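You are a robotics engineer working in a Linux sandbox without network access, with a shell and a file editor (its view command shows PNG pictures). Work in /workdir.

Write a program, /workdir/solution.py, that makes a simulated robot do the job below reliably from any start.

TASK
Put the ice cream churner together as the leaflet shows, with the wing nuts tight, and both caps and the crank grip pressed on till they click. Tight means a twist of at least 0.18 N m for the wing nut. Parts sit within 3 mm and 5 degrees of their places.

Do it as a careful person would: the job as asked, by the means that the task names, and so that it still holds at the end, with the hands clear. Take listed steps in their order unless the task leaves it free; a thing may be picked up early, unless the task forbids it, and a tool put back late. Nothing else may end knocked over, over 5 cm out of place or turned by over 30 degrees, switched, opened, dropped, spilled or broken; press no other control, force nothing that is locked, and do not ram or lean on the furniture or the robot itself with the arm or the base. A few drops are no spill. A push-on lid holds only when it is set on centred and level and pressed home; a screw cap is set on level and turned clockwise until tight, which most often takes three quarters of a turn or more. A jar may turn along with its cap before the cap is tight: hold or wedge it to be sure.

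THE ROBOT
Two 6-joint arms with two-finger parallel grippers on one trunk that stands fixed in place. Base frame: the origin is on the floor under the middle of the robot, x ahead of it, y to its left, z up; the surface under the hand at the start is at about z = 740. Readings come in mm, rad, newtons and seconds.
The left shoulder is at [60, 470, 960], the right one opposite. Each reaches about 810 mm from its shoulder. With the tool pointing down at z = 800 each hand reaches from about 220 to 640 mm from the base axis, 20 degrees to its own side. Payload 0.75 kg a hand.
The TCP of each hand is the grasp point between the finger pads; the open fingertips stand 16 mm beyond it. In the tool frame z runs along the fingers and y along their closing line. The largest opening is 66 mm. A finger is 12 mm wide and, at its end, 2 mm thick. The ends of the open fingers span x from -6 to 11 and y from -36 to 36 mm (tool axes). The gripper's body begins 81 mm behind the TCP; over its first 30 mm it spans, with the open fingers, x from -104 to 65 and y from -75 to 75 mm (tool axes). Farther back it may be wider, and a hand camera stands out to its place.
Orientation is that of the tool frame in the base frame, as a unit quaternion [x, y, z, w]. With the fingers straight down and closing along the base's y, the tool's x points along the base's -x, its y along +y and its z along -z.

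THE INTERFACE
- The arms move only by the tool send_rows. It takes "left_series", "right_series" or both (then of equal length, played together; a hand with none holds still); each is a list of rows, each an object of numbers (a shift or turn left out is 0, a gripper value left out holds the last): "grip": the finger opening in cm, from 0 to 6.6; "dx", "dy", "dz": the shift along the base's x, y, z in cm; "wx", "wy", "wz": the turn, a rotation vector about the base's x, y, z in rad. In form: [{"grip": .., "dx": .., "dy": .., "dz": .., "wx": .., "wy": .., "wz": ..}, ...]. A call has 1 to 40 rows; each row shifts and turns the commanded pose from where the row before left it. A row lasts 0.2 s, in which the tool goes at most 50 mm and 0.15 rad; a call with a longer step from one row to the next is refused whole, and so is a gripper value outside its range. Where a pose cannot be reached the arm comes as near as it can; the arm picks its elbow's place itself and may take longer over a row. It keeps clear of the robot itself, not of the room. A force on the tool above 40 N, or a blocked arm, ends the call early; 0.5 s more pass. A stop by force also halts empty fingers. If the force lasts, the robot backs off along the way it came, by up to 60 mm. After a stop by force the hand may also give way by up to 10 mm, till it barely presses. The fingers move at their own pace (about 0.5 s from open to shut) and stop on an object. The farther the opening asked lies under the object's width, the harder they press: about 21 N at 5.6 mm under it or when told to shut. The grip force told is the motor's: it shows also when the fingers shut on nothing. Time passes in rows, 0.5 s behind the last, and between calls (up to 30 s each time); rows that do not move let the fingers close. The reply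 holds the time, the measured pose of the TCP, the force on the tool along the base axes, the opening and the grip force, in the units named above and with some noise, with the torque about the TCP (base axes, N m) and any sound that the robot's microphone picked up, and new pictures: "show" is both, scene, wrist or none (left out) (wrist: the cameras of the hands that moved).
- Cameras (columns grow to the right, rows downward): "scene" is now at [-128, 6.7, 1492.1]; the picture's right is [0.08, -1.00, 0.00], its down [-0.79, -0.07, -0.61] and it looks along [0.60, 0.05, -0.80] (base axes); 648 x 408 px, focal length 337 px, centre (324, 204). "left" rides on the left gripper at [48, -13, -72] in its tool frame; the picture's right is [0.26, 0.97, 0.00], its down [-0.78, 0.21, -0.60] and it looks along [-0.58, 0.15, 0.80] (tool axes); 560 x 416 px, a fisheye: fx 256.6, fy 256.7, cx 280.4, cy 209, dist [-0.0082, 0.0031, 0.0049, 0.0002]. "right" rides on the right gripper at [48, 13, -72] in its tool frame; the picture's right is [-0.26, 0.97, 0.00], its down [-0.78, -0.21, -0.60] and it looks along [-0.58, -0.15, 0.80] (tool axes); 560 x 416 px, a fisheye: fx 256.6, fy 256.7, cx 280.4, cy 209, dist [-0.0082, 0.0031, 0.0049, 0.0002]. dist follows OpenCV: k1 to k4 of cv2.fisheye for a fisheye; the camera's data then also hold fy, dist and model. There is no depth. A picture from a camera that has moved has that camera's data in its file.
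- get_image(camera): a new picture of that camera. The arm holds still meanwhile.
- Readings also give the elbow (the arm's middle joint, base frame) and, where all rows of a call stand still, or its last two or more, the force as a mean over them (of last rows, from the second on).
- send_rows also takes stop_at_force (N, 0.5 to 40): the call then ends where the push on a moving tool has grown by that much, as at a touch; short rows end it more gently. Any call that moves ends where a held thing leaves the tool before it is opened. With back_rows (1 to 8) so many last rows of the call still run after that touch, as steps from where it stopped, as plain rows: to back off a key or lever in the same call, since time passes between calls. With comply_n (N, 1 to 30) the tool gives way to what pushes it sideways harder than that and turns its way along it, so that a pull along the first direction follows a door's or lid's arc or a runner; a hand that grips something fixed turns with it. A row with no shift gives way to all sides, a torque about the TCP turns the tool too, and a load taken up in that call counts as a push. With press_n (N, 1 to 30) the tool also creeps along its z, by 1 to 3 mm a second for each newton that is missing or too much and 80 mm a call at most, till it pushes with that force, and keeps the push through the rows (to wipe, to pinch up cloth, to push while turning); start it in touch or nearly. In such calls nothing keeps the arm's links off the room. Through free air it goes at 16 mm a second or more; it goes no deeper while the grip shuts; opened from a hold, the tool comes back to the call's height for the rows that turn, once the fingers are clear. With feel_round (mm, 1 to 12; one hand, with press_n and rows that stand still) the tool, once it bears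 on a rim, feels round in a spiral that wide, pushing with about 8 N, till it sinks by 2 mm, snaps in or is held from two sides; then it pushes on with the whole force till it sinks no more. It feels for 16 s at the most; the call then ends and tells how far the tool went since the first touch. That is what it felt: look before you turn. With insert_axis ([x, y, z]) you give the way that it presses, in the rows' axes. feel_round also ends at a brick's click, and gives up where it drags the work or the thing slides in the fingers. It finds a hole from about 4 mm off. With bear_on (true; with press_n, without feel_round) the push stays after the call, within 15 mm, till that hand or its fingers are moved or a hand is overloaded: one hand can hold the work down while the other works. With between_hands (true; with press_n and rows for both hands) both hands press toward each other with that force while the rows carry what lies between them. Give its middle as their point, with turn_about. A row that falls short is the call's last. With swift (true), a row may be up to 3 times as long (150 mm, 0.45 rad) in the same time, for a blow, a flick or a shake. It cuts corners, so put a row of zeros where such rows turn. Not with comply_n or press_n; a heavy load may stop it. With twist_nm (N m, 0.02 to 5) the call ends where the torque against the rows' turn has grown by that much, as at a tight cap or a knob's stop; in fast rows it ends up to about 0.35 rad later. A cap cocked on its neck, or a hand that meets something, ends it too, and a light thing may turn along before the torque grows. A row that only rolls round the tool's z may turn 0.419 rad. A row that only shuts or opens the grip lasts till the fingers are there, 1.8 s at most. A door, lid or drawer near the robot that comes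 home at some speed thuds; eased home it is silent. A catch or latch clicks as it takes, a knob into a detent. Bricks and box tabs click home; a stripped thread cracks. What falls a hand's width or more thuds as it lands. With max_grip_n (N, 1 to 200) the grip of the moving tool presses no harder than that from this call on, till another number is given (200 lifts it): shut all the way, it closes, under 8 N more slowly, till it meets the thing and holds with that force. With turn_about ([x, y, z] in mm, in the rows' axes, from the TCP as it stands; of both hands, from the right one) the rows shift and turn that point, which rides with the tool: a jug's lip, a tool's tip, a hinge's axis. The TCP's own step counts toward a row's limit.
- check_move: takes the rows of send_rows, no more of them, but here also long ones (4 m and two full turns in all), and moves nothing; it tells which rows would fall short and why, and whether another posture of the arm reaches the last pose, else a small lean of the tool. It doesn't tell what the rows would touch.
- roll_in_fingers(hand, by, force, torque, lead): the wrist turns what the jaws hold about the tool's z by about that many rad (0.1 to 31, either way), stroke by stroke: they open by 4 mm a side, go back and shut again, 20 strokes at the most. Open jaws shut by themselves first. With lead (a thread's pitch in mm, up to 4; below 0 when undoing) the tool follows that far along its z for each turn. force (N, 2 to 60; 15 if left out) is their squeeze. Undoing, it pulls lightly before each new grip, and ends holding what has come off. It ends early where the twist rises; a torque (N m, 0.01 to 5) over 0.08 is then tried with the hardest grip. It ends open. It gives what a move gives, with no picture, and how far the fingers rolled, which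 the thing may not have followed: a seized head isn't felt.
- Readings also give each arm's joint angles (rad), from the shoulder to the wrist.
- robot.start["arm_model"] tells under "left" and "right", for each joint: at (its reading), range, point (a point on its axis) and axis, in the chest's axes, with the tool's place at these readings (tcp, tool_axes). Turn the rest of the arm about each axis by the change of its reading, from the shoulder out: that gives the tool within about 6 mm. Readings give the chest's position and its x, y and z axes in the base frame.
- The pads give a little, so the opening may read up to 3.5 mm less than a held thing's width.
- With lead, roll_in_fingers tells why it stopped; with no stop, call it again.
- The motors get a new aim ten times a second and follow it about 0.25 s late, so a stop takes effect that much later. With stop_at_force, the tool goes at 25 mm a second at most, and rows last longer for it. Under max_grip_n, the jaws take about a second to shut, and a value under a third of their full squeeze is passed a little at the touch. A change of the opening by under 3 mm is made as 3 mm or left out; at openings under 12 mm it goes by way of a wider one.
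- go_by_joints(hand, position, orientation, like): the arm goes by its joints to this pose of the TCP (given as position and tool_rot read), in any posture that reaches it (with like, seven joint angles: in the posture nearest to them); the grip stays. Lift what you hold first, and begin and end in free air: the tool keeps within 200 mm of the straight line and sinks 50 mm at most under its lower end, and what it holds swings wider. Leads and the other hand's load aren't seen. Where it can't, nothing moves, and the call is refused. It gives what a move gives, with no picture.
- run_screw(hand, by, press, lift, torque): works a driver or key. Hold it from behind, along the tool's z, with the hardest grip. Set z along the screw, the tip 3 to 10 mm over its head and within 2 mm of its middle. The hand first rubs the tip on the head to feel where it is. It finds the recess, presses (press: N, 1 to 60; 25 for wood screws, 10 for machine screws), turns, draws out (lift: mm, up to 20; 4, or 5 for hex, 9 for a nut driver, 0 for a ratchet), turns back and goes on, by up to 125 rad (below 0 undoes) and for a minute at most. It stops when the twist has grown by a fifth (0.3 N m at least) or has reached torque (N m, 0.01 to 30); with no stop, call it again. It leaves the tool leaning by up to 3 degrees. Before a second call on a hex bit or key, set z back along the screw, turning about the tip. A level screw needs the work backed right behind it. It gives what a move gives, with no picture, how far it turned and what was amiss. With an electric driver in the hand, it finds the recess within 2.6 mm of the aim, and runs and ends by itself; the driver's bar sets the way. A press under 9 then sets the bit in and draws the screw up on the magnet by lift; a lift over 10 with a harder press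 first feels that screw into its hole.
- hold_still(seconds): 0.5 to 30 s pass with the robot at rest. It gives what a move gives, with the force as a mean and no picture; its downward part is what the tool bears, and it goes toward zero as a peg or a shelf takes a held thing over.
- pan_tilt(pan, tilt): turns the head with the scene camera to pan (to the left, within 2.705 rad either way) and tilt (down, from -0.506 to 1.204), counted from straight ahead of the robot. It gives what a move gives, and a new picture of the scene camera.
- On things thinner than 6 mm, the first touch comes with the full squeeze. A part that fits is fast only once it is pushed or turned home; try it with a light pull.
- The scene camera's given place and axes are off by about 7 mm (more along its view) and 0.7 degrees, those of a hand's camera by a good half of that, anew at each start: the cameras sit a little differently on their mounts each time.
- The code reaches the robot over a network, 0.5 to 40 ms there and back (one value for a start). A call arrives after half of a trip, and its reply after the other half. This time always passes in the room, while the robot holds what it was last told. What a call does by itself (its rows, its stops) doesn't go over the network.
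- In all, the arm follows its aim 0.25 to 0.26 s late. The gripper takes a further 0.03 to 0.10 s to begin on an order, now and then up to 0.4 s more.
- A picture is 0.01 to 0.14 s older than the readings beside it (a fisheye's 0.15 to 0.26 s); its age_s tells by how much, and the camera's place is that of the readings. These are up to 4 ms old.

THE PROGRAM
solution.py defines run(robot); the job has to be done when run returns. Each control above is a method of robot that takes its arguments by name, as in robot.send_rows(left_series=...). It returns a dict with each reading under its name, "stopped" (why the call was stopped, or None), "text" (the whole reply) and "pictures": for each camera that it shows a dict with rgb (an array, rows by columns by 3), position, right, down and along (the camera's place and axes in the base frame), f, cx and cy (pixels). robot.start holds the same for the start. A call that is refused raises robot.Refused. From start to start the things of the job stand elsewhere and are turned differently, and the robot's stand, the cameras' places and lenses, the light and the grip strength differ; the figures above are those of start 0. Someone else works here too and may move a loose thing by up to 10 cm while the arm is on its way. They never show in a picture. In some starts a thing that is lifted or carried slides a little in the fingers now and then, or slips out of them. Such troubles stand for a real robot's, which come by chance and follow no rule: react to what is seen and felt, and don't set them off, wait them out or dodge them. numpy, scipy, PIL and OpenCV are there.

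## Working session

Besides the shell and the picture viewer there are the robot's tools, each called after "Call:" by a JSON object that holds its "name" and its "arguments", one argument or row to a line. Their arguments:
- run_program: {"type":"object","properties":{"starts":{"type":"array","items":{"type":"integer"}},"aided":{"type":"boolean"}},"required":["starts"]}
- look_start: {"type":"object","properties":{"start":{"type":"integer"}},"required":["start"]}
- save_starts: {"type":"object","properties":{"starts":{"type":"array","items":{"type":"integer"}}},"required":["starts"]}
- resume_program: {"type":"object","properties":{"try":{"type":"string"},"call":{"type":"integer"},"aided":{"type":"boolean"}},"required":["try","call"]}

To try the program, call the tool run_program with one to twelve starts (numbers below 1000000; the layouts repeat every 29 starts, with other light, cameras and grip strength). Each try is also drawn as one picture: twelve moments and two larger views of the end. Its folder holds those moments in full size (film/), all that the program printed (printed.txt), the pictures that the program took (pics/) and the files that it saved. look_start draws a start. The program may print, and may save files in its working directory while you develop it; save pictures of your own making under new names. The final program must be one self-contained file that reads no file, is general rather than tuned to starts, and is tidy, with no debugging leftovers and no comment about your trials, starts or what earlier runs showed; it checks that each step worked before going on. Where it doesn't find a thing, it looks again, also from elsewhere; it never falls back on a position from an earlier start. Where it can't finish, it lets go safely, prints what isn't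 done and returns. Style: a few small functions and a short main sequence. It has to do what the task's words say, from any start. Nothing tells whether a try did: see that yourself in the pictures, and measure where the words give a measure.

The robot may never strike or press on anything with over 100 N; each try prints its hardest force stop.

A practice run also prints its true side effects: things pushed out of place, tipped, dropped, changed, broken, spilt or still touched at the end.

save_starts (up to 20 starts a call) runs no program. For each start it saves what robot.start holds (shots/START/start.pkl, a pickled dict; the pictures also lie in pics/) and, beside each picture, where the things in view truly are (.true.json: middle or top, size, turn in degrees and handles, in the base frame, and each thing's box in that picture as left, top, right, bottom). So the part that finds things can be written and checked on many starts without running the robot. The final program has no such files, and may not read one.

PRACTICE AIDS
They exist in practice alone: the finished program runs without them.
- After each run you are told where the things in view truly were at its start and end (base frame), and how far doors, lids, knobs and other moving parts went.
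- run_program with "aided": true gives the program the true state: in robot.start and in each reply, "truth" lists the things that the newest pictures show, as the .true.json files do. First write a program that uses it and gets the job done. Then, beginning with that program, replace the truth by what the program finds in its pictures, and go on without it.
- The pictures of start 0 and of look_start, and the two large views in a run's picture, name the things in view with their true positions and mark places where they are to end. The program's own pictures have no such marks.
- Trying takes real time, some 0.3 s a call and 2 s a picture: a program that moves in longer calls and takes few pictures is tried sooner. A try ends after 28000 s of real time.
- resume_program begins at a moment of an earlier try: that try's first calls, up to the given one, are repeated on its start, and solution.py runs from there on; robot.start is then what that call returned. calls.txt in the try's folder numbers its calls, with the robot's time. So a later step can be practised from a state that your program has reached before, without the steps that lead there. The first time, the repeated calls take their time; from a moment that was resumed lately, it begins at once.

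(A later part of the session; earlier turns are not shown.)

```bash
cd /workdir; cat src/plan.py src/things.py
```

```text
from things import *
from arm import *


# ---------------------------------------------------------------- room to move

def skin(x0, x1, y0, y1, z0, z1):
    axes = [np.linspace(a, b, int((b - a) / 17) + 2) for a, b in ((x0, x1), (y0, y1), (z0, z1))]
    points = np.stack(np.meshgrid(*axes), -1).reshape(-1, 3)
    return points[((points == (x0, y0, z0)) | (points == (x1, y1, z1))).any(1)]


BODY = np.r_[skin(-28, 28, -76, 76, -125, -78), skin(-108, -45, -28, 28, -150, -85),
             skin(30, 66, -30, 30, -110, -70), skin(-40, 40, -40, 40, -280, -150)]
DECK = (180, 850)  # how far ahead and how high up the hands keep off the robot's own deck
FINGER = np.r_[Shape(Hull(WEDGE), spacing=5).points, WEDGE, KNUCKLE]


def finger_points(opening):
    finger = FINGER + Y * np.reshape(opening, (-1, 1, 1)) / 2
    return np.concatenate([finger, finger * (1, -1, 1)], 1)


def carried(poses, points):
    return np.float32(points) @ np.float32(poses[..., :3, :3]).swapaxes(-1, -2) + np.float32(poses[..., None, :3, 3])


def raised(poses, height):
    return frame(Z * height) @ poses


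class Relief:
    """How high things stand all over the table."""

    CELL = 1.5

    def __init__(self, table, things):
        leaflet = cv2.dilate(np.minimum(np.cumsum(table.leaflet, 0) * CELL * 1.8, 265), np.ones((3, 3)))
        fixed = np.where(GROUND[..., 0] < DECK[0], DECK[1], TABLE + leaflet)
        self.heights = cv2.resize(np.float32(fixed), None, fx=CELL / self.CELL, fy=CELL / self.CELL)
        for thing in things:
            points = apply(thing.pose, np.r_[thing.shape.points, thing.shape.filling])
            np.maximum.at(self.heights.ravel(), self.cells(points), np.float32(points[:, 2]))
        self.widened = {}

    def cells(self, points):
        rows, columns = (np.clip((points[..., i] - GROUND[0, 0, i]) / self.CELL + 0.5, 0, size - 1).astype(np.int32)
                         for i, size in enumerate(self.heights.shape))
        return rows * self.heights.shape[1] + columns

    def room(self, points, margin):
        """How far the lowest of the points is above everything within the margin around it."""
        if margin not in self.widened:
            disc = cv2.getStructuringElement(cv2.MORPH_ELLIPSE, (round(margin / self.CELL) * 2 + 1,) * 2)
            self.widened[margin] = cv2.dilate(self.heights, disc)
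        return (points[..., 2] - self.widened[margin].take(self.cells(points))).min(-1)

    def crowding(self, tools, openings, roomy=5):
        """The cost of having the hand at these poses: infinite where it would touch something."""
        body, fingers = carried(tools, BODY), carried(tools, finger_points(openings))
        fits = (self.room(body, 10) > 3) & (self.room(fingers, 1.5) > -0.5)
        return np.where(fits, 0.4 * (self.room(body, 20) < 10) + 0.6 * (self.room(fingers, roomy) < -0.5), np.inf)


def strain(arm, tools, rise):
    """The cost of the postures for these tool poses: infinite if the arm cannot also rise from there."""
    spare = np.minimum(leeway(arm.angles(tools)), leeway(arm.angles(raised(tools, rise))))
    tilt = np.arccos(np.clip(-tools[..., 2, 2], -1, 1))
    return np.where((spare > 0.04) & (tilt < 1.25), tilt ** 2 + 0.08 / np.maximum(spare, 0.04), np.inf)


# ---------------------------------------------------------------- grasps

AROUND = np.radians(np.arange(0, 360, 10))
RISES = {"tub": 90, "pack": 120, "can": 135, "dasher": 140, "lid": 90}


Pinch = namedtuple("Pinch", "frame width cost askew", defaults=(0.0, (0, 0, 0)))


def pinches(kind):
    """Where a thing may be pinched (y is the closing line), and how far askew the fingers may come at it."""
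    def across(point, bearing):
        return frame(point, Z * (bearing - np.pi / 2))

    def around(height, width):
        return [Pinch(across(Z * height, bearing), width) for bearing in AROUND[:18]]

    def wall(radius, height, width):
        return [Pinch(across((*polar(radius, bearing), height), bearing), width) for bearing in AROUND]

    def end_to_end(height, length):
        return [Pinch(frame((0, 2 * up, height), X * up * np.pi / 2), length, 3, (lean, 0, askew))
                for up in (1, -1) for lean in (0, -0.12, 0.12) for askew in (0, -0.25, 0.25)]

    slants = np.arange(-2, 3) * 0.3
    return {
        "tub": wall(74, 70, 9), "can": wall(41.5, 103, 2), "dasher": around(130, 10), "lid": around(19, 25.4),
        "pack": [Pinch(across((*polar(56.5, along), 86 - 8 * abs(lean)), along), 21, 4 * abs(along), (lean, 0, askew))
                 for along in (0, -0.25, 0.25) for lean in slants for askew in slants],
        "bridge": [Pinch(across(point, bearing), width, cost, (0, 0, askew)) for askew in (0, -0.25, 0.25)
                   for point, bearing, width, cost in (((0, -27, 7), 0, 30, 0), ((25, 0, 7), np.pi / 2, 34, 1),
                                                       ((-25, 0, 7), np.pi / 2, 34, 1))],
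        "large gear": around(15, 21), "small gear": around(15, 19), "grip": around(26, 19) + end_to_end(22.5, 45),
        "black cap": around(9.5, 17.6), "white cap": around(9.5, 15),
        "nut": [Pinch(across(Z * 15, 0), 34), Pinch(across(Z * 7.5, np.pi / 2), 14), *end_to_end(5.6, 11.2)]}[kind]


class Grasps:
    """All the ways to hold a kind of thing: the tool's pose in its frame, before and after the fingers square it."""

    def __init__(self, kind):
        self.kind = kind
        tilts = np.radians(np.arange(-180, 180, 5 if kind in ("nut", "bridge") else 10))
        turns = [turned(Y, tilt) @ flip @ frame(-PINCH) for flip in quarters(2) for tilt in tilts]
        rows = [(p.frame @ frame(turn=p.askew) @ turn, p.frame @ turn, p.width, p.cost, norm(p.askew))
                for p in pinches(kind) for turn in turns]
        self.poses, self.squared, self.widths, costs, askew = map(np.array, zip(*rows))
        self.costs, self.openings = costs + 7 * askew, np.minimum(self.widths + 12 + 30 * askew, OPEN)
        self.askew, by_the_hub = askew, (self.squared[:, 2, 2] < -0.999) & (self.widths < 15)
        if kind == "nut":  # the wings' tips lie so low that only nearly upright fingers are sure to catch them
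            self.costs += 6 * (1.69 - np.arccos(-self.squared[:, 2, 2].clip(-1, 1))) ** 2 * (self.widths > 30)
        self.final = np.where(by_the_hub | (kind != "nut"), 0, np.inf)

    def own_costs(self, table, pose, holds):
        """What each grasp costs with only the thing itself and the table top in the way."""
        pose = frame((400, 0, pose[2, 3]), pose[:3, :3])
        tools, costs = pose @ holds, np.full(len(holds), np.inf)
        down = (tools[:, 2, 2] < -0.3) & (abs((pose @ self.squared)[:, 2, 1]) < 0.4)
        costs[down] = Relief(table, [Thing(self.kind, pose)]).crowding(tools[down], self.openings[down], 3)
        return costs + self.costs

    def efforts(self, arms, poses, holds, own, relief=None):
        """The cost of each grasp by each arm, for the thing at each of the poses."""
        tools = poses[:, None] @ holds[np.isfinite(own)]
        costs = np.full((len(poses), len(arms), len(own)), np.inf)
        costs[..., np.isfinite(own)] = np.stack([strain(a, tools, RISES.get(self.kind, 70)) for a in arms], 1)
        costs += own
        for chunk in np.array_split(np.argwhere(np.isfinite(costs)), 1 + costs.size // 6000) if relief else ():
            pose, _, grasp = chunk.T
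            costs[tuple(chunk.T)] += relief.crowding(poses[pose] @ holds[grasp], self.openings[grasp])
        return costs


grasps_for = cache(Grasps)


# ---------------------------------------------------------------- routes

REGRASP = 4.0
Route = namedtuple("Route", "cost arm grasp places costs")


def free_spots(table, thing, others, stance, count=350):
    """Poses on the table, in the given stance, where there is room for the thing, with their costs."""
    free = np.uint8(table.vacant).copy()
    for other in others:
        outline = cv2.convexHull(np.float32(apply(other.pose, other.shape.points)[:, 1::-1] - GROUND[0, 0, ::-1]))
        cv2.fillConvexPoly(free, np.int32(outline / CELL), 0)
    space = cv2.distanceTransform(free, cv2.DIST_L2, 5) * CELL
    tries = np.random.default_rng(0).uniform((250, -1, 0), (660, 1, 2 * np.pi), (3000, 3))
    tries[:, 1] *= 200 + 380 * tries[:, 1] ** 4
    middle = frame(apply(stance, thing.shape.middle) * (-1, -1, 0)) @ stance
    spots = np.array([upright(*spot, 0) @ middle for spot in tries])
    room = on_plan(space, carried(spots, thing.shape.filling[:80])).min(1)
    spots, room = spots[room > 22][:count], room[room > 22][:count]
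    return spots, np.maximum(55 - room, 0) / 20


def pick_costs(arms, table, thing, relief):
    """What it costs each arm to pick a thing up by each grasp."""
    thing.square_up()
    grasps = grasps_for(thing.kind)
    own = grasps.own_costs(table, thing.pose, grasps.poses)
    return grasps.efforts(arms, thing.pose[None], grasps.poses, own, relief)[0]


def route(arms, table, thing, others, goals, reserved=()):
    """The best way to take a thing toward one of its goals, setting it down on the way if need be."""
    grasps, relief = grasps_for(thing.kind), Relief(table, others)
    picks, standing = pick_costs(arms, table, thing, relief), grasps.own_costs(table, upright(0, 0), grasps.squared)
    puts = grasps.efforts(arms, goals, grasps.squared, standing + grasps.final, relief).min(0, initial=np.inf)
    relief, places, costs = Relief(table, [*others, *reserved]), [goals], [np.zeros(len(goals))]
    totals, stances = picks + puts, [upright(0, 0)]
    if lean_of(thing.pose) > 0.7:
        stances += [thing.pose] + [upright(0, 0, z=TABLE + 7.4 * np.sin(abs(lean))) @ turned(X, lean)
                                   for lean in (-0.33, 0.33, -0.48, 0.48) if thing.kind == "nut"]
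    puts = np.minimum(puts, 6 * REGRASP)
    for stance in stances:
        spots, fees = free_spots(table, thing, [*others, *reserved], stance)
        fees += REGRASP + 3 * min(lean_of(stance), 1)
        onward = 6 * REGRASP
        if totals.min() > picks.min() + fees.min(initial=np.inf):
            own = grasps.own_costs(table, stance, grasps.squared)
            own[(picks.min(0) > picks.min() + 5) & (grasps.costs > 1.5)] = np.inf
            there = grasps.efforts(arms, spots, grasps.squared, own, relief)
            for _ in range(2):
                onward = (there + puts).min((1, 2))
                detours = (there + (fees + onward)[:, None, None]).min(0)
                puts = np.minimum(puts, detours)
            totals = np.minimum(totals, picks + detours)
        places.append(spots)
        costs.append(fees + onward)
    arm, grasp = np.unravel_index(totals.argmin(), totals.shape)
    costs[0] += grasps.final[grasp]
    return Route(totals.min(), arms[arm], grasp, np.concatenate(places), np.concatenate(costs))


def best_place(arm, thing, hold, opening, relief, way):
    """The index of the place on a route that suits the way the thing is now held, or None."""
    tools = way.places @ hold
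    costs = way.costs + strain(arm, tools, RISES.get(thing.kind, 70))
    costs[np.isfinite(costs)] += relief.crowding(tools[np.isfinite(costs)], opening)
    return costs.argmin() if np.isfinite(costs.min()) else None


def distance_to(starts, ends, points):
    """How near each stretch on the table comes to the points."""
    along, offsets = (ends - starts)[:, None], points[:, :2] - starts[:, None]
    shares = np.clip((offsets * along).sum(2) / np.maximum((along * along).sum(2), 1), 0, 1)
    return np.linalg.norm(offsets - shares[..., None] * along, axis=2).min(1)


def churner_at(site):
    """The room that the churner takes up there, whichever way round its bridge goes."""
    return [Thing("tub", site)] + [Thing("bridge", raised(site, POST_TOP) @ turn) for turn in quarters(2)]


def work_site(arms, table, tub, others, inertia=3):
    """Where the tub should stand for both arms to work on it, and the things that are in its way there."""
    here = np.r_[tub.pose[:2, 3], yaw_of(tub.pose)]
    sites = lattice((280, -150, here[2] - 1.5), (480, 200, here[2] - 1), 10).reshape(-1, 3)
    sites = np.r_[[here], np.concatenate([sites + Z * turn for turn in np.arange(0, 3.1, 0.15)])]
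    shoulders = np.array([shoulder(side)[:2] for side in SIDES])[:, None]
    studs = np.array([np.linalg.norm(sites[:, :2] + polar(post, sites[:, 2]) - shoulders, axis=2)
                      for post in (POST, -POST)])
    middle = np.linalg.norm(sites[:, :2] - shoulders, axis=2)
    costs = (np.maximum(studs.min(1).max(0) - 510, 0) / 15) ** 2 + (np.maximum(middle - 520, 0) ** 2).sum(0) / 45 ** 2
    nut_side = int(sum(t.middle[1] for t in others if t.kind == "nut") < 0)
    costs += np.clip(studs[:, nut_side].max(0) - 515, 0, 25) / 2
    costs += 100 * (on_plan(cv2.distanceTransform(table.open, cv2.DIST_L2, 5), sites[None])[0] * CELL < 85)
    costs[1:] += inertia + np.linalg.norm(sites[1:] - here, axis=1) / 150 + abs(sites[1:, 2] - here[2])
    starts = np.broadcast_to(here[:2], (len(sites), 2))
    blocks = np.array([distance_to(starts, sites[:, :2], apply(t.pose, t.shape.filling[:40])) < 112 for t in others])
    blocks[:, 0] = False

    def easy(thing, around):
        return pick_costs(arms, table, thing, Relief(table, around)).min() < 3

    fees = [100 if t.kind in ("rest", "bridge") else 2.5 + 8 * (not easy(t, [tub])) for t in others]
    checked = set()
    while (best := (costs + fees @ blocks).argmin()) not in checked:
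        checked.add(best)
        site, alike = upright(*sites[best]), np.linalg.norm((sites - sites[best]) * (1, 1, 60), axis=1) < 16
        for i, thing in enumerate(others):
            if thing.kind != "rest" and norm(thing.middle[:2] - site[:2, 3]) < 200 and not blocks[i, best]:
                blocks[i, alike] |= not easy(thing, churner_at(site)) and easy(thing, [])
    return upright(*sites[best]), [t for t, block in zip(others, blocks[:, best]) if block]
from fit import *
from parts import *


# ---------------------------------------------------------------- finding the parts

STANDING, LYING, ON_ITS_HUB = np.eye(4), turned(X, np.pi / 2), turned(X, 1.69)
Kind = namedtuple("Kind", "count tint period starts stances")
KINDS = {  # the turn after which a kind looks the same, the turns to try, and how it may lie, as laid out first
    "tub": Kind(1, "wood", np.pi, 8, [STANDING]),
    "pack": Kind(4, "blue", 2 * np.pi, 6, [STANDING, turned(Y, np.pi / 2), turned(Y, -np.pi / 2)]),
    "large gear": Kind(1, "brass", 2 * np.pi, 1, [STANDING]), "lid": Kind(1, "white", 0, 1, [STANDING]),
    "bridge": Kind(1, "red", 2 * np.pi, 4, [STANDING]), "can": Kind(1, "dark", 0, 1, [STANDING, LYING]),
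    "dasher": Kind(1, "white", np.pi / 2, 3, [STANDING, LYING @ turned(Z, np.pi / 4)]),
    "small gear": Kind(1, "brass", np.pi / 2, 1, [STANDING]), "rest": Kind(1, "wood", np.pi, 4, [STANDING]),
    "grip": Kind(1, "wood", 0, 1, [LYING, STANDING]), "white cap": Kind(1, "white", 0, 1, [STANDING, LYING]),
    "black cap": Kind(1, "dark", 0, 1, [STANDING, LYING]),
    "nut": Kind(2, "steel", np.pi, 4, [ON_ITS_HUB, STANDING])}
ALIKE = {"large gear": quarters(32), "small gear": quarters(12)[:3], "grip": [np.eye(4), frame(Z * 45, X * np.pi)]}
CELL = 4.0
GROUND = lattice((100, -800), (1000, 900), CELL)


class Thing:
    seated = tight = False
    score = votes = 0

    def __init__(self, kind, pose):
        self.kind, self.shape, self.pose = kind, SHAPES[kind], pose

    @property
    def middle(self):
        return apply(self.pose, self.shape.middle)

    @property
    def movable(self):
        return not self.seated and self.kind not in ("tub", "rest")

    @property
    def done(self):
        return self.tight if self.kind == "nut" else self.seated

    @property
    def least(self):
        """The share of its edges that pictures have to show for it to count as there."""
        return {"tub": 0.28, "can": 0.28, "dasher": 0.34, "bridge": 0.32}.get(self.kind, 0.37)

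    def freedom(self, shift, swing):
        """The spread of its pose as it lies on the table, on something else or in its seat."""
        perched = self.kind == "bridge" or apply(self.pose, self.shape.points)[:, 2].min() > TABLE + 6
        loose, lying = 0.5 * (perched and not self.seated), lean_of(self.pose) > 0.7
        spins = bool(KINDS[self.kind].period or lying)
        spread = np.diag([shift, shift, shift * loose, swing * loose, swing * loose, swing * spins])
        if self.kind == "bridge" and self.seated:
            spread[3:, 3] = 0.06 * self.pose[:3, 0]
        if self.kind == "nut" and lying:
            spread[3:, 3] = 0.1 * self.pose[:3, 2]
        return about(self.middle - self.pose[:3, 3]) @ spread[:, spread.any(0)]

    def square_up(self):
        """Takes a nut on its side to lie with level wings, as it will between the fingers."""
        if self.kind == "nut" and lean_of(self.pose) > 0.7:
            lying = upright(0, 0, np.arctan2(self.pose[0, 2], -self.pose[1, 2]), TABLE + 7.35) @ ON_ITS_HUB
            self.pose = frame((self.middle - apply(lying, self.shape.middle)) * (1, 1, 0)) @ lying


def orient(views, thing, others=()):
    """Chooses among the poses in which a thing looks nearly alike, by its last solid, which tells them apart."""
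    if thing.kind not in ALIKE:
        return
    sign, votes = Shape(thing.shape.solids[-1], spacing=0.5), np.zeros(len(ALIKE[thing.kind]))
    for i, turn in enumerate(ALIKE[thing.kind]):
        pose = thing.pose @ turn
        if thing.kind == "grip":
            pose = Fit(views, sign, pose, (1, 1, 0.5, 0, 0, 0), others, wide=False).pose
        for view in views:
            trace = Trace(view, sign, pose, [(thing.shape, pose), *others], 2000)
            if len(trace.index):
                votes[i] += (trace.misfits(1.2)[1] - 0.2) @ trace.lengths
    best = (thing.votes + votes).argmax()
    thing.pose, thing.votes = thing.pose @ ALIKE[thing.kind][best], np.roll(thing.votes + votes, -best)


def solids(things, but=None):
    return [(t.shape, t.pose) for t in things if t is not but]


def on_plan(plan, points):
    """What a plan of the ground holds at these points."""
    return sample(plan, (points[..., 1::-1] - GROUND[0, 0, ::-1]) / CELL)


class Table:
    """A plan of the table: where it is bare, and where it is open, that is clear of the leaflet."""

    def __init__(self, views):
        seen = np.sort([sample(v.colour("table") * v.clear, v.pixels(level(GROUND, TABLE))) for v in views], 0)
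        self.bare = seen[-1 - len(views) // 8:].mean(0)
        bare = cv2.morphologyEx(np.uint8(self.bare > 0.4), cv2.MORPH_OPEN, np.ones((5, 5)))
        outline = max(cv2.findContours(bare, cv2.RETR_EXTERNAL, cv2.CHAIN_APPROX_SIMPLE)[0], key=cv2.contourArea)
        self.top = cv2.fillConvexPoly(bare * 0, cv2.convexHull(outline), 1)
        hidden = (1 - bare) * (GROUND[..., 0] > 560) * np.maximum.accumulate(self.top)
        self.leaflet = cv2.morphologyEx(hidden, cv2.MORPH_OPEN, np.ones((10, 85)), borderValue=0)
        self.leaflet = np.maximum.accumulate(cv2.dilate(self.leaflet, np.ones((5, 25))) * hidden)
        self.open = self.vacant = cv2.erode(self.top * (1 - self.leaflet), np.ones((3, 3)))

    def avoid(self, point):
        """Keeps whatever covers the table near a point from being taken as room to set things down."""
        covered = cv2.morphologyEx(np.uint8(self.bare < 0.4), cv2.MORPH_OPEN, np.ones((2, 2)))
        self.vacant = self.vacant * (1 - covered * (np.linalg.norm(GROUND - point[:2], axis=2) < 125))


def unexplained(view, table, things):
    """Which pixels show neither the room nor the robot nor one of these things."""
    free = view.clear * on_plan(table.open, view.on_level(lattice((0, 0), view.clear.shape, 1)[..., ::-1], TABLE))
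    for thing in things:
        for solid in thing.shape.solids:
            pixels = view.pixels(apply(thing.pose, solid.ends[:, 0]))
            if abs(pixels).max() < 1500:
                cv2.fillConvexPoly(free, cv2.convexHull(np.int32(pixels)), 0)
    return np.float32(cv2.erode(free, np.ones((3, 3))))


def guesses(views, table, kind, known, stance):
    """Poses on the table in which a thing of that kind would cover its colour, the best first."""
    shape, rng = SHAPES[kind], np.random.default_rng(0)
    body = shape.filling[:60] if kind != "can" else level(np.r_[circle(38, 12), circle(15, 4)], 114)
    height = TABLE - apply(stance, shape.points)[:, 2].min() + 12 * (kind == "bridge")
    lying = frame((*-apply(stance, body).mean(0)[:2], height)) @ stance
    body, outline = apply(lying, body), apply(lying, shape.points)
    ring = outline[(outline[:, :2] @ circle(1, 12).T).argmax(0)] + level(circle(7, 12), 0)
    masks = [unexplained(view, table, known) for view in views]
    layers = [np.dstack([view.colour(KINDS[kind].tint) * mask, mask]) for view, mask in zip(views, masks)]

    def paint(points):
        like, seen = sum(sample(layer, view.pixels(points)) for view, layer in zip(views, layers)).T
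        return (like / (seen + 0.3 * np.sqrt(len(views)))).T

    def merit(places):
        turns, shifts = Rotation.from_rotvec(places[:, 2:] * -Z).as_matrix(), level(places[:, None, :2], 0)
        return paint(body @ turns + shifts).mean(1) * (0.1 + on_plan(table.bare, ring @ turns + shifts).mean(1))

    size = np.linalg.norm(body[:, :2], axis=1).mean()
    heat = cv2.GaussianBlur(paint(level(GROUND, body[:, 2].mean())), (0, 0), size / CELL / 2) * table.open
    peaks = np.argwhere((heat == cv2.dilate(heat, np.ones((int(size / 3) + 5,) * 2))) & (heat > 0.04))
    found = []
    for cell in peaks[np.argsort(-heat[tuple(peaks.T)])][:8]:
        places = np.c_[GROUND[tuple(cell)] + rng.normal(0, 2 + size / 4, (300, 2)), rng.uniform(0, 7, 300)]
        places = np.repeat(places[np.argsort(-merit(places))[:10]], 20, 0) + rng.normal(0, (2, 2, 0.1), (200, 3))
        merits = merit(places)
        found.append((merits.max(), upright(*places[merits.argmax()], 0) @ lying))
    return sorted(found, key=lambda guess: -guess[0])


def best_views(views, thing, count):
    """The views that show most of the thing."""
    points = apply(thing.pose, thing.shape.filling[:30])
    shown = [sample(v.clear, v.pixels(points)).mean() ** 2 / norm(v.pose[:3, 3] - thing.middle) for v in views]
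    return [views[i] for i in np.argsort(shown)[::-1][:count]]


def settle(views, thing, others, shift, swing, all_round=False):
    """Fits a thing to the views, if asked from several turns about its middle, and tells how well it fits."""
    views, fits, kind = best_views(views, thing, 4), [], KINDS[thing.kind]
    period, starts = (2 * np.pi, 2 * kind.starts) if lean_of(thing.pose) > 0.7 else (kind.period, kind.starts)
    for angle in np.arange(starts if all_round else 1) * period / starts:
        start = Thing(thing.kind, frame(thing.middle, Z * angle) @ frame(-thing.middle) @ thing.pose)
        fits.append(Fit(views, thing.shape, start.pose, start.freedom(shift, swing), solids(others, thing)))
    best = max(fits, key=lambda fit: fit.score)
    unhidden = sum(len(Trace(view, thing.shape, best.pose).index) for view in views)
    thing.pose, thing.score = best.pose, best.score * min(1, best.seen / (0.6 * unhidden + 1))
    return thing.score


def find(views, table, kind, known, stances):
    """One more thing of a kind, or None if the views show none."""
    found = []
    for stance in stances:
        options, tried = guesses(views, table, kind, known, stance), []
        for merit, pose in options:
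            if merit > 0.4 * options[0][0] and not any(thing.score > 0.52 for _, thing in tried):
                thing = Thing(kind, pose)
                tried.append((merit * settle(views, thing, known, 8, 0.25, all_round=True) ** 3, thing))
        found += tried
    thing = max(found, key=lambda pair: pair[0], default=(0, None))[1]
    return thing if thing and thing.score > thing.least + 0.03 else None
```

```bash
cd /workdir; cat src/parts.py src/hand.py src/tune.py devlib.py; cat solution.py
```

```text
from shapes import *


# ---------------------------------------------------------------- the parts (mm, each standing as it is fitted)

POST, POST_TOP, TUB_FLOOR = 90.0, 150.0, 11.7
AXLE, CRANK = np.array([0, -55.4]), np.array([29.0, 0])


def pin(radius, low, high, at=(0, 0), taper=4.0):
    return spun((0, low), (radius, low), (radius, high - taper), (0.45 * radius, high), (0, high), at=at)


def teeth(count, tip, root, phase=0.0):
    flank = [(root, 2.1), ((root + tip) / 2, 1.8), (tip, 0.8)]
    corners = [(r, -w) for r, w in flank] + flank[::-1]
    return [polar(r, phase + 2 * np.pi * k / count + w / r) for k in range(count) for r, w in corners]


def square(half):
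    return [(half, half), (-half, half), (-half, -half), (half, -half)]


def quarters(count=4):
    return [turned(Z, 2 * np.pi * k / count) for k in range(count)]


ARC = np.radians(np.linspace(-39.5, 39.5, 13))
WING = [(6.9, 2.6), (13, 6), (17, 16.2), (14.9, 20), (9.8, 19), (5.8, 11.8)]
SHAPES = {
    "tub": Shape(
        spun((0, 0), (78, 0), (78, 13), (78.6, 13), (78.6, 23), (78, 23), (78, 64.5), (78.6, 64.5), (78.6, 74.5),
             (78, 74.5), (78, 89.5), (69.7, 89.5), (69.7, TUB_FLOOR), (0, TUB_FLOOR)),
        spun((43, TUB_FLOOR), (45, TUB_FLOOR), (45, 18), (43, 18)),
        *[box(51, 69.7, -1.8, 1.8, TUB_FLOOR, 68.5, turn) for turn in quarters()],
        *[box(78, 100, -11, 11, 49, 85.5, turn) for turn in quarters(2)],
        *[rod(7, 85.5, POST_TOP, (x, 0)) for x in (POST, -POST)],
        *[pin(2.9, POST_TOP, 166, (x, 0), 2.5) for x in (POST, -POST)], spacing=2.5),
    "pack": Shape(Solid(np.r_[polar(67, ARC), polar(46, ARC[::-1])], (0, 96)), rod(5, 96, 99, (56.4, 0)), spacing=2),
    "can": Shape(spun((0, 0), (42, 0), (42, 115), (41, 115), (41, 1.5), (0, 1.5)), spacing=2),
    "dasher": Shape(
        rod(5, 0, 141), Solid(square(3), (141, 159)), pin(2.4, 159, 172, taper=2.3),
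        *[box(29.5, 38, -1.5, 1.5, 0, 88.2, turn) for turn in quarters()],
        *[box(5, 29.5, -1.5, 1.5, low, high, turn) for turn in quarters()
          for low, high in ((0, 6.7), (39.7, 48), (81.3, 88.2))]),
    "lid": Shape(spun((5.4, 0), (40, 0), (40, 6), (44, 6), (44, 10), (12.7, 10), (12.7, 26), (5.4, 26))),
    "bridge": Shape(
        Solid([(-103, 17), (-103, -17), (-15, -17), (-15, -69.5), (15, -69.5), (15, -17), (103, -17), (103, 17)],
              (0, 8)),
        rod(8, 8, 9, AXLE), pin(4, 9, 38, AXLE), mark(circle(5.4), 8),
        *[mark(circle(3.4, at=(x, 0)), 8) for x in (POST, -POST)], spacing=1.2),
    "large gear": Shape(Solid(teeth(32, 42, 36.9, np.pi / 32), (0, 8)), rod(10.5, 8, 20), mark(circle(4.2), 20),
                        pin(2.9, 8, 28, CRANK), spacing=1.2),
    "small gear": Shape(Solid(teeth(12, 17, 12), (0, 8)), rod(9.5, 8, 20), mark(square(3.2), 20), spacing=0.8),
    "nut": Shape(spun((3.2, 0), (7.4, 0), (6.1, 11.2), (3.2, 11.2)),
                 *[Solid(WING, (-1.6, 1.6), turn @ turned(X, np.pi / 2)) for turn in quarters(2)], spacing=0.7),
    "grip": Shape(spun((3, 0), (9.5, 0), (9.5, 43), (7.5, 45), (0, 45), (0, 20), (3, 20)), spacing=1),
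    "black cap": Shape(rod(8.8, 0, 16, tip=2), spacing=0.8),
    "white cap": Shape(rod(7.5, 0, 16, tip=2), spacing=0.8),
    "rest": Shape(*[box(48.7, 61, -30, 30, 0, 12.5, turn) for turn in quarters(2)], box(-49, 49, -8.4, 8.4, 0, 3)),
}
from shapes import *
from kine import *


# ---------------------------------------------------------------- the hand (tool frame)

PINCH = np.array([2.7, 0, 13.0])
WEDGE = [(7.6, 0, 16.7), (-2.1, 0, 16.5), (-27.4, 6.9, -53.2), (17.2, 5.6, -35), (7.6, 1.7, 16.7),
         (-2.1, 1.7, 16.5), (17.7, 24.7, -35), (-27.4, 24, -53.2)]
KNUCKLE = [(x, y, z) for y in (6, 26.5) for x, z in
           ((17.5, -36), (24, -45), (25.5, -52), (22, -58), (18, -81), (-22, -81), (-27.4, -56))]


def camera_mount(side):
    s = SIDES[side]
    axes = np.array([[0.2565 * s, 0.9666, 0], [-0.7757, 0.2057 * s, -0.5966], [-0.5766, 0.1531 * s, 0.8025]])
    return frame((48.3, -12.8 * s, -72.1), Rotation.from_matrix(axes.T).as_matrix())


def both_fingers(corners, opening):
    return [(np.array(corners) + Y * opening / 2) * (1, s, 1) for s in (1, -1)]


@cache
def fingers(opening, piece=tuple(WEDGE)):
    return Shape(*[Hull(corners) for corners in both_fingers(piece, opening)], spacing=1.2)


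def mask_fingers(view, mount, opening):
    """Marks the pixels that show the fingers as not clear."""
    for piece in (WEDGE, KNUCKLE):
        points = fingers(round(opening), tuple(piece)).points
        for finger in (points[points[:, 1] >= 0], points[points[:, 1] <= 0]):
            view.cover(apply(view.pose @ inv(mount), finger))
from things import *
from arm import *


# ---------------------------------------------------------------- calibration

ERRORS = np.array([0.05] * 6 + [3, 3, 3, 0.006, 0.006, 0.001])
SURVEY = [(0.15, 290, 1000, 0, -0.3, 0), (0.05, 420, 1030, 0.35, 0.5, 0), (-0.45, 440, 1010, 0.35, 1.2, -0.9),
          (-0.5, 340, 980, 0, 2.5, 0), (-0.75, 520, 1040, 0.5, 0, 0), (-0.85, 450, 990, 0.35, -1.3, 1.2),
          (-1.1, 500, 980, 0.15, -0.4, 0), (-0.7, 360, 1020, 0.25, -2.4, -1.4)]
WANDER = np.repeat([0.8, 0.003], 3)


def find_mount(arm, views):
    """Finds how the camera sits on the hand, from the edges of the open fingers."""
    plain = [View(view.picture, camera_mount(arm.side)) for view in views]
    knuckles = [(fingers(OPEN, tuple(KNUCKLE)), np.eye(4))]
    fit = Fit(plain, fingers(OPEN), np.eye(4), camera_spread(plain[0], np.eye(4), 4, 0.007), knuckles)
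    arm.mount = inv(fit.pose) @ camera_mount(arm.side)


def align(view, things, shift, swing):
    """Corrects the pose of a view by the things in it."""
    group = Shape(*[Placed(solid, thing.pose) for thing in things for solid in thing.shape.solids], spacing=3)
    fit = Fit(view, group, np.eye(4), camera_spread(view, np.eye(4), shift, swing))
    view.pose = inv(fit.pose) @ view.pose


def calibrate(arms, views, things):
    """Adjusts the arms' errors, the views' poses and the things' poses to each other."""
    sizes = [12] * len(arms) + [6] * len(views) + [t.freedom(1, 1).shape[1] for t in things]
    slot = dict(zip(arms + views + things, np.split(np.eye(sum(sizes)), np.cumsum(sizes))))
    traces = [(v, t, Trace(v, t.shape, t.pose, solids(things, t), 120)) for v in views for t in things]
    for reach in (3, 3, 2, 2, 1.5, 1.2):
        terms = [(slot[arm], np.diag(ERRORS ** -2), -arm.errors / ERRORS ** 2) for arm in arms]
        for view in views:
            rows, weights = slot[view], np.repeat([8, 0.012], 3) ** -2
            miss = gap(view.pose, View.stated(view.picture))
            if view.arm:
                side, q = view.arm.side, view.q + view.arm.offsets
                joints = about(forward(side, q)[:3, 3] - view.pose[:3, 3]) @ jacobian(side, q)
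                rows = rows - np.c_[joints, about(shoulder(side) - view.pose[:3, 3])] @ slot[view.arm]
                miss = gap(view.pose, view.arm.pose(view.q) @ view.arm.mount)
                weights = WANDER ** -2 / (1 + norm(miss / WANDER) ** 2 / 25)
            terms.append((rows, np.diag(weights), weights * miss))
        for view, thing, trace in traces:
            if len(trace.index) > 11:
                trace.move_to(thing.pose)
                known, pull = trace.evidence(reach)
                depth = np.r_[thing.middle - view.pose[:3, 3], 0, 0, 0] * 0.03
                blind = np.eye(6) - np.outer(known @ depth, depth) / (depth @ known @ depth + 8)
                known, pull = blind @ known, blind @ pull
                carried = about(view.pose[:3, 3] - thing.pose[:3, 3]) @ slot[view]
                terms.append((thing.freedom(1, 0.02) @ slot[thing] - carried, known / 8, pull / 8))
        step = np.linalg.solve(sum(rows.T @ known @ rows for rows, known, _ in terms) + np.eye(sum(sizes)) / 100,
                               sum(rows.T @ pull for rows, _, pull in terms))
        for arm in arms:
            arm.correct(arm.errors + slot[arm] @ step)
        for view in views:
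            view.pose = nudged(view.pose, slot[view] @ step)
        for thing in things:
            thing.pose = nudged(thing.pose, thing.freedom(1, 0.02) @ slot[thing] @ step)


def find_all(views, table, kinds, things, fallen=False):
    """Adds to the known things those that are missing."""
    for kind in kinds:
        while sum(thing.kind == kind for thing in things) < KINDS[kind].count:
            thing = find(views, table, kind, things, KINDS[kind].stances[:None if fallen else 1])
            if not thing:
                break
            things.append(thing)
    return things


def understand(arms, scene, views):
    """Calibrates the arms by the things in their pictures, and gives the table and the things."""
    things = sorted(find_all([scene], Table([scene]), list(KINDS)[:5], []), key=lambda thing: -thing.score)
    things = things[:4] + [thing for thing in things[4:] if thing.score > 0.47]
    if not things:
        raise Lost("no parts are to be seen")
    for arm in arms:
        find_mount(arm, [view for view in views if view.arm is arm][:3])
    for swing in (0.05, 0.012):
        for view in views:
            view.pose = view.arm.pose(view.q) @ view.arm.mount
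            align(view, things, 100 * swing + 3, swing)
        calibrate(arms, [scene] + views, things)
    for view in views:
        view.pose = view.arm.pose(view.q) @ view.arm.mount
    table = Table([scene] + views)
    things = find_all([scene] + views, table, KINDS, [])
    for thing in things:
        orient(best_views(views, thing, 6), thing, solids(things, thing))
    calibrate(arms, [scene] + views, things)
    table = Table([scene] + views)
    for bridge in (thing for thing in things if thing.kind == "bridge"):
        table.avoid(bridge.middle)
    return table, things


def tour(robot, arms, move, round_=0):
    """Looks the table over with the head and with both hands, from other places in each round."""
    views = []
    for arm in arms:
        move(arm, arm.home())
    scene = View(robot.pan_tilt(pan=0, tilt=0.9)["pictures"]["scene"])
    for arm in arms:
        for stance in SURVEY:
            move(arm, arm.over(*stance + np.sin(2.0 * round_) * np.array([0.14, 0, 0, 0, 0.45, 0])))
            views.append(arm.look())
        move(arm, arm.home())
    return scene, views
"""dev: counting robot, state save/load"""
import sys,os; os.environ['OMP_NUM_THREADS']='1'; os.environ['OPENBLAS_NUM_THREADS']='1'
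sys.path.insert(0,'/workdir/src')
import pickle, numpy as np
np.set_printoptions(precision=2,suppress=True,linewidth=170)
DEG=np.array([1,1,1,57.3,57.3,57.3])
class Counted:
    def __init__(s,robot,n=0): s.__dict__.update(r=robot,n=n,start=robot.start,Refused=robot.Refused)
    def __getattr__(s,k):
        f=getattr(s.r,k)
        def call(**kw):
            s.n+=1
            if s.n>getattr(Counted,'LIMIT',1e9): raise SystemExit('call limit')
            return f(**kw)
        return call
class Saver(pickle.Pickler):
    def persistent_id(s,o):
        from shapes import Shape
        from parts import SHAPES
        if isinstance(o,Counted): return 'robot'
        if isinstance(o,Shape):
            for k,v in SHAPES.items():
                if v is o: return k
def save(robot,name,state):
    with open(f'{name}.state','wb') as f: Saver(f).dump((robot.n,state))
    print('saved',name,'call',robot.n)
def load(robot,path):
    from parts import SHAPES
    r=Counted(robot) if robot else None
    class L(pickle.Unpickler):
        def persistent_load(s,k): return r if k=='robot' else SHAPES[k]
    n,state=L(open('/workdir/runs/'+path+'.state','rb')).load()
    if r: r.n=n
    return r,state
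def truth(robot,*names):
    r=robot.get_image(camera='scene')
    for t in r['truth']['things'] if isinstance(r['truth'],dict) else r['truth']:
        if any(n in t['name'] for n in names): print('TRUE',{k:t[k] for k in t if k not in('box','size')})
def log_views(bench):
    """every wrist view goes to views.pkl with the calibrated poses"""
    from arm import Arm
    plain=Arm.look
    def look(arm):
        v=plain(arm)
        with open('views.pkl','ab') as f:
            pickle.dump(dict(n=arm.robot.n,side=arm.side,picture=v.picture,pose=v.pose,tool=v.tool,mount=arm.mount,opening=arm.opening,q=arm.q,
                 held=arm.held and arm.held.kind,hold=arm.hold,things=[(t.kind,t.pose) for t in bench.things],truth=arm.reply.get('truth')),f)
        return v
    Arm.look=look
    send=Arm.send
    def logged(arm,aims,*a,**k):
        q0=arm.q
        try: send(arm,aims,*a,**k)
        finally:
            if 'heard:' in arm.reply['text']: print('  HEARD',arm.robot.n,arm.reply['text'].partition('heard:')[2])
        r=arm.reply
        with open('sends.pkl','ab') as f:
            pickle.dump(dict(n=arm.robot.n,side=arm.side,aims=aims,q0=q0,q=arm.q,t=r['t'],w=np.r_[r[arm.side+'_wrist_force'],r[arm.side+'_moment']],held=arm.held and arm.held.kind,stopped=arm.stopped,trim=arm.trim.copy(),text=r['text']),f)
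    Arm.send=logged
def records(path):
    out=[]
    with open(f'/workdir/runs/{path}.pkl','rb') as f:
        while True:
            try: out.append(pickle.load(f))
            except EOFError: return out
def views(run):
    from view import View
    from hand import mask_fingers
    out={}
    with open(f'/workdir/runs/{run}/views.pkl','rb') as f:
        while True:
            try: d=pickle.load(f)
            except EOFError: return out
            v=View(d['picture'],d['pose']); mask_fingers(v,d['mount'],d['opening']); v.__dict__.update({k:d[k] for k in d if k not in('picture','pose')}); out[d['n']]=v
def world(s):
    """calibrated survey of run 015: arms, table, things, views"""
    from c8 import offline
    from parts import SHAPES
    class L(pickle.Unpickler):
        def persistent_load(s,k): return SHAPES[k]
    arms,table,things,poses=L(open(f'/workdir/tmp/w{s}.pkl','rb')).load()
    _,V=offline(s)
    for v,p in zip(V,poses): v.pose=p
    return arms,table,things,V
def hooks(r,troubles):
    import job,time
    count=[0]; t0=time.time(); last=[-1]
    def keep(bench):
        if r.n!=last[0]:
            last[0]=r.n
            with open(f'm{r.n}.state','wb') as f: Saver(f).dump((r.n,bench))
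            print('STATE',r.n,'real %.0f s cpu %.0f s'%(time.time()-t0,time.process_time()),flush=True)
    def say(*a,**k):
        print(*a,'@',r.n,flush=True)
        if a and str(a[0]).startswith('Trying') and 'otherwise' not in a[0]:
            count[0]+=1
            if count[0]>troubles: raise SystemExit
    job.keep=keep; job.print=say
def dev_run(robot,troubles=10):
    """full job with logging; gives up after so many troubles"""
    import job
    r=Counted(robot); hooks(r,troubles)
    def watch(bench):
        log_views(bench)
        print('things',[(t.kind,float(round(t.score,2))) for t in bench.things])
    job.watch=watch
    try: job.run(r)
    except SystemExit: print('GAVE UP (dev limit)')
def dev_resume(robot,path,troubles=5,upto=None,lost=False):
    """the rest of the job from a saved state"""
    import job
    r,bench=load(robot,path); log_views(bench); hooks(r,troubles)
    steps=['tub']*(not any(t.seated for t in bench.things))+list(job.SEATS)
    try:
        if lost: bench.take_stock()
        for k in steps:
            if not job.persist(bench,k): print('FAILED',k); break
            if k==upto: break
        for arm in bench.arms: bench.travel(arm,arm.home())
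    except SystemExit: print('GAVE UP (dev limit)')
import sys; sys.path.insert(0,'/workdir')
from devlib import *
def run(robot): dev_run(robot)
```

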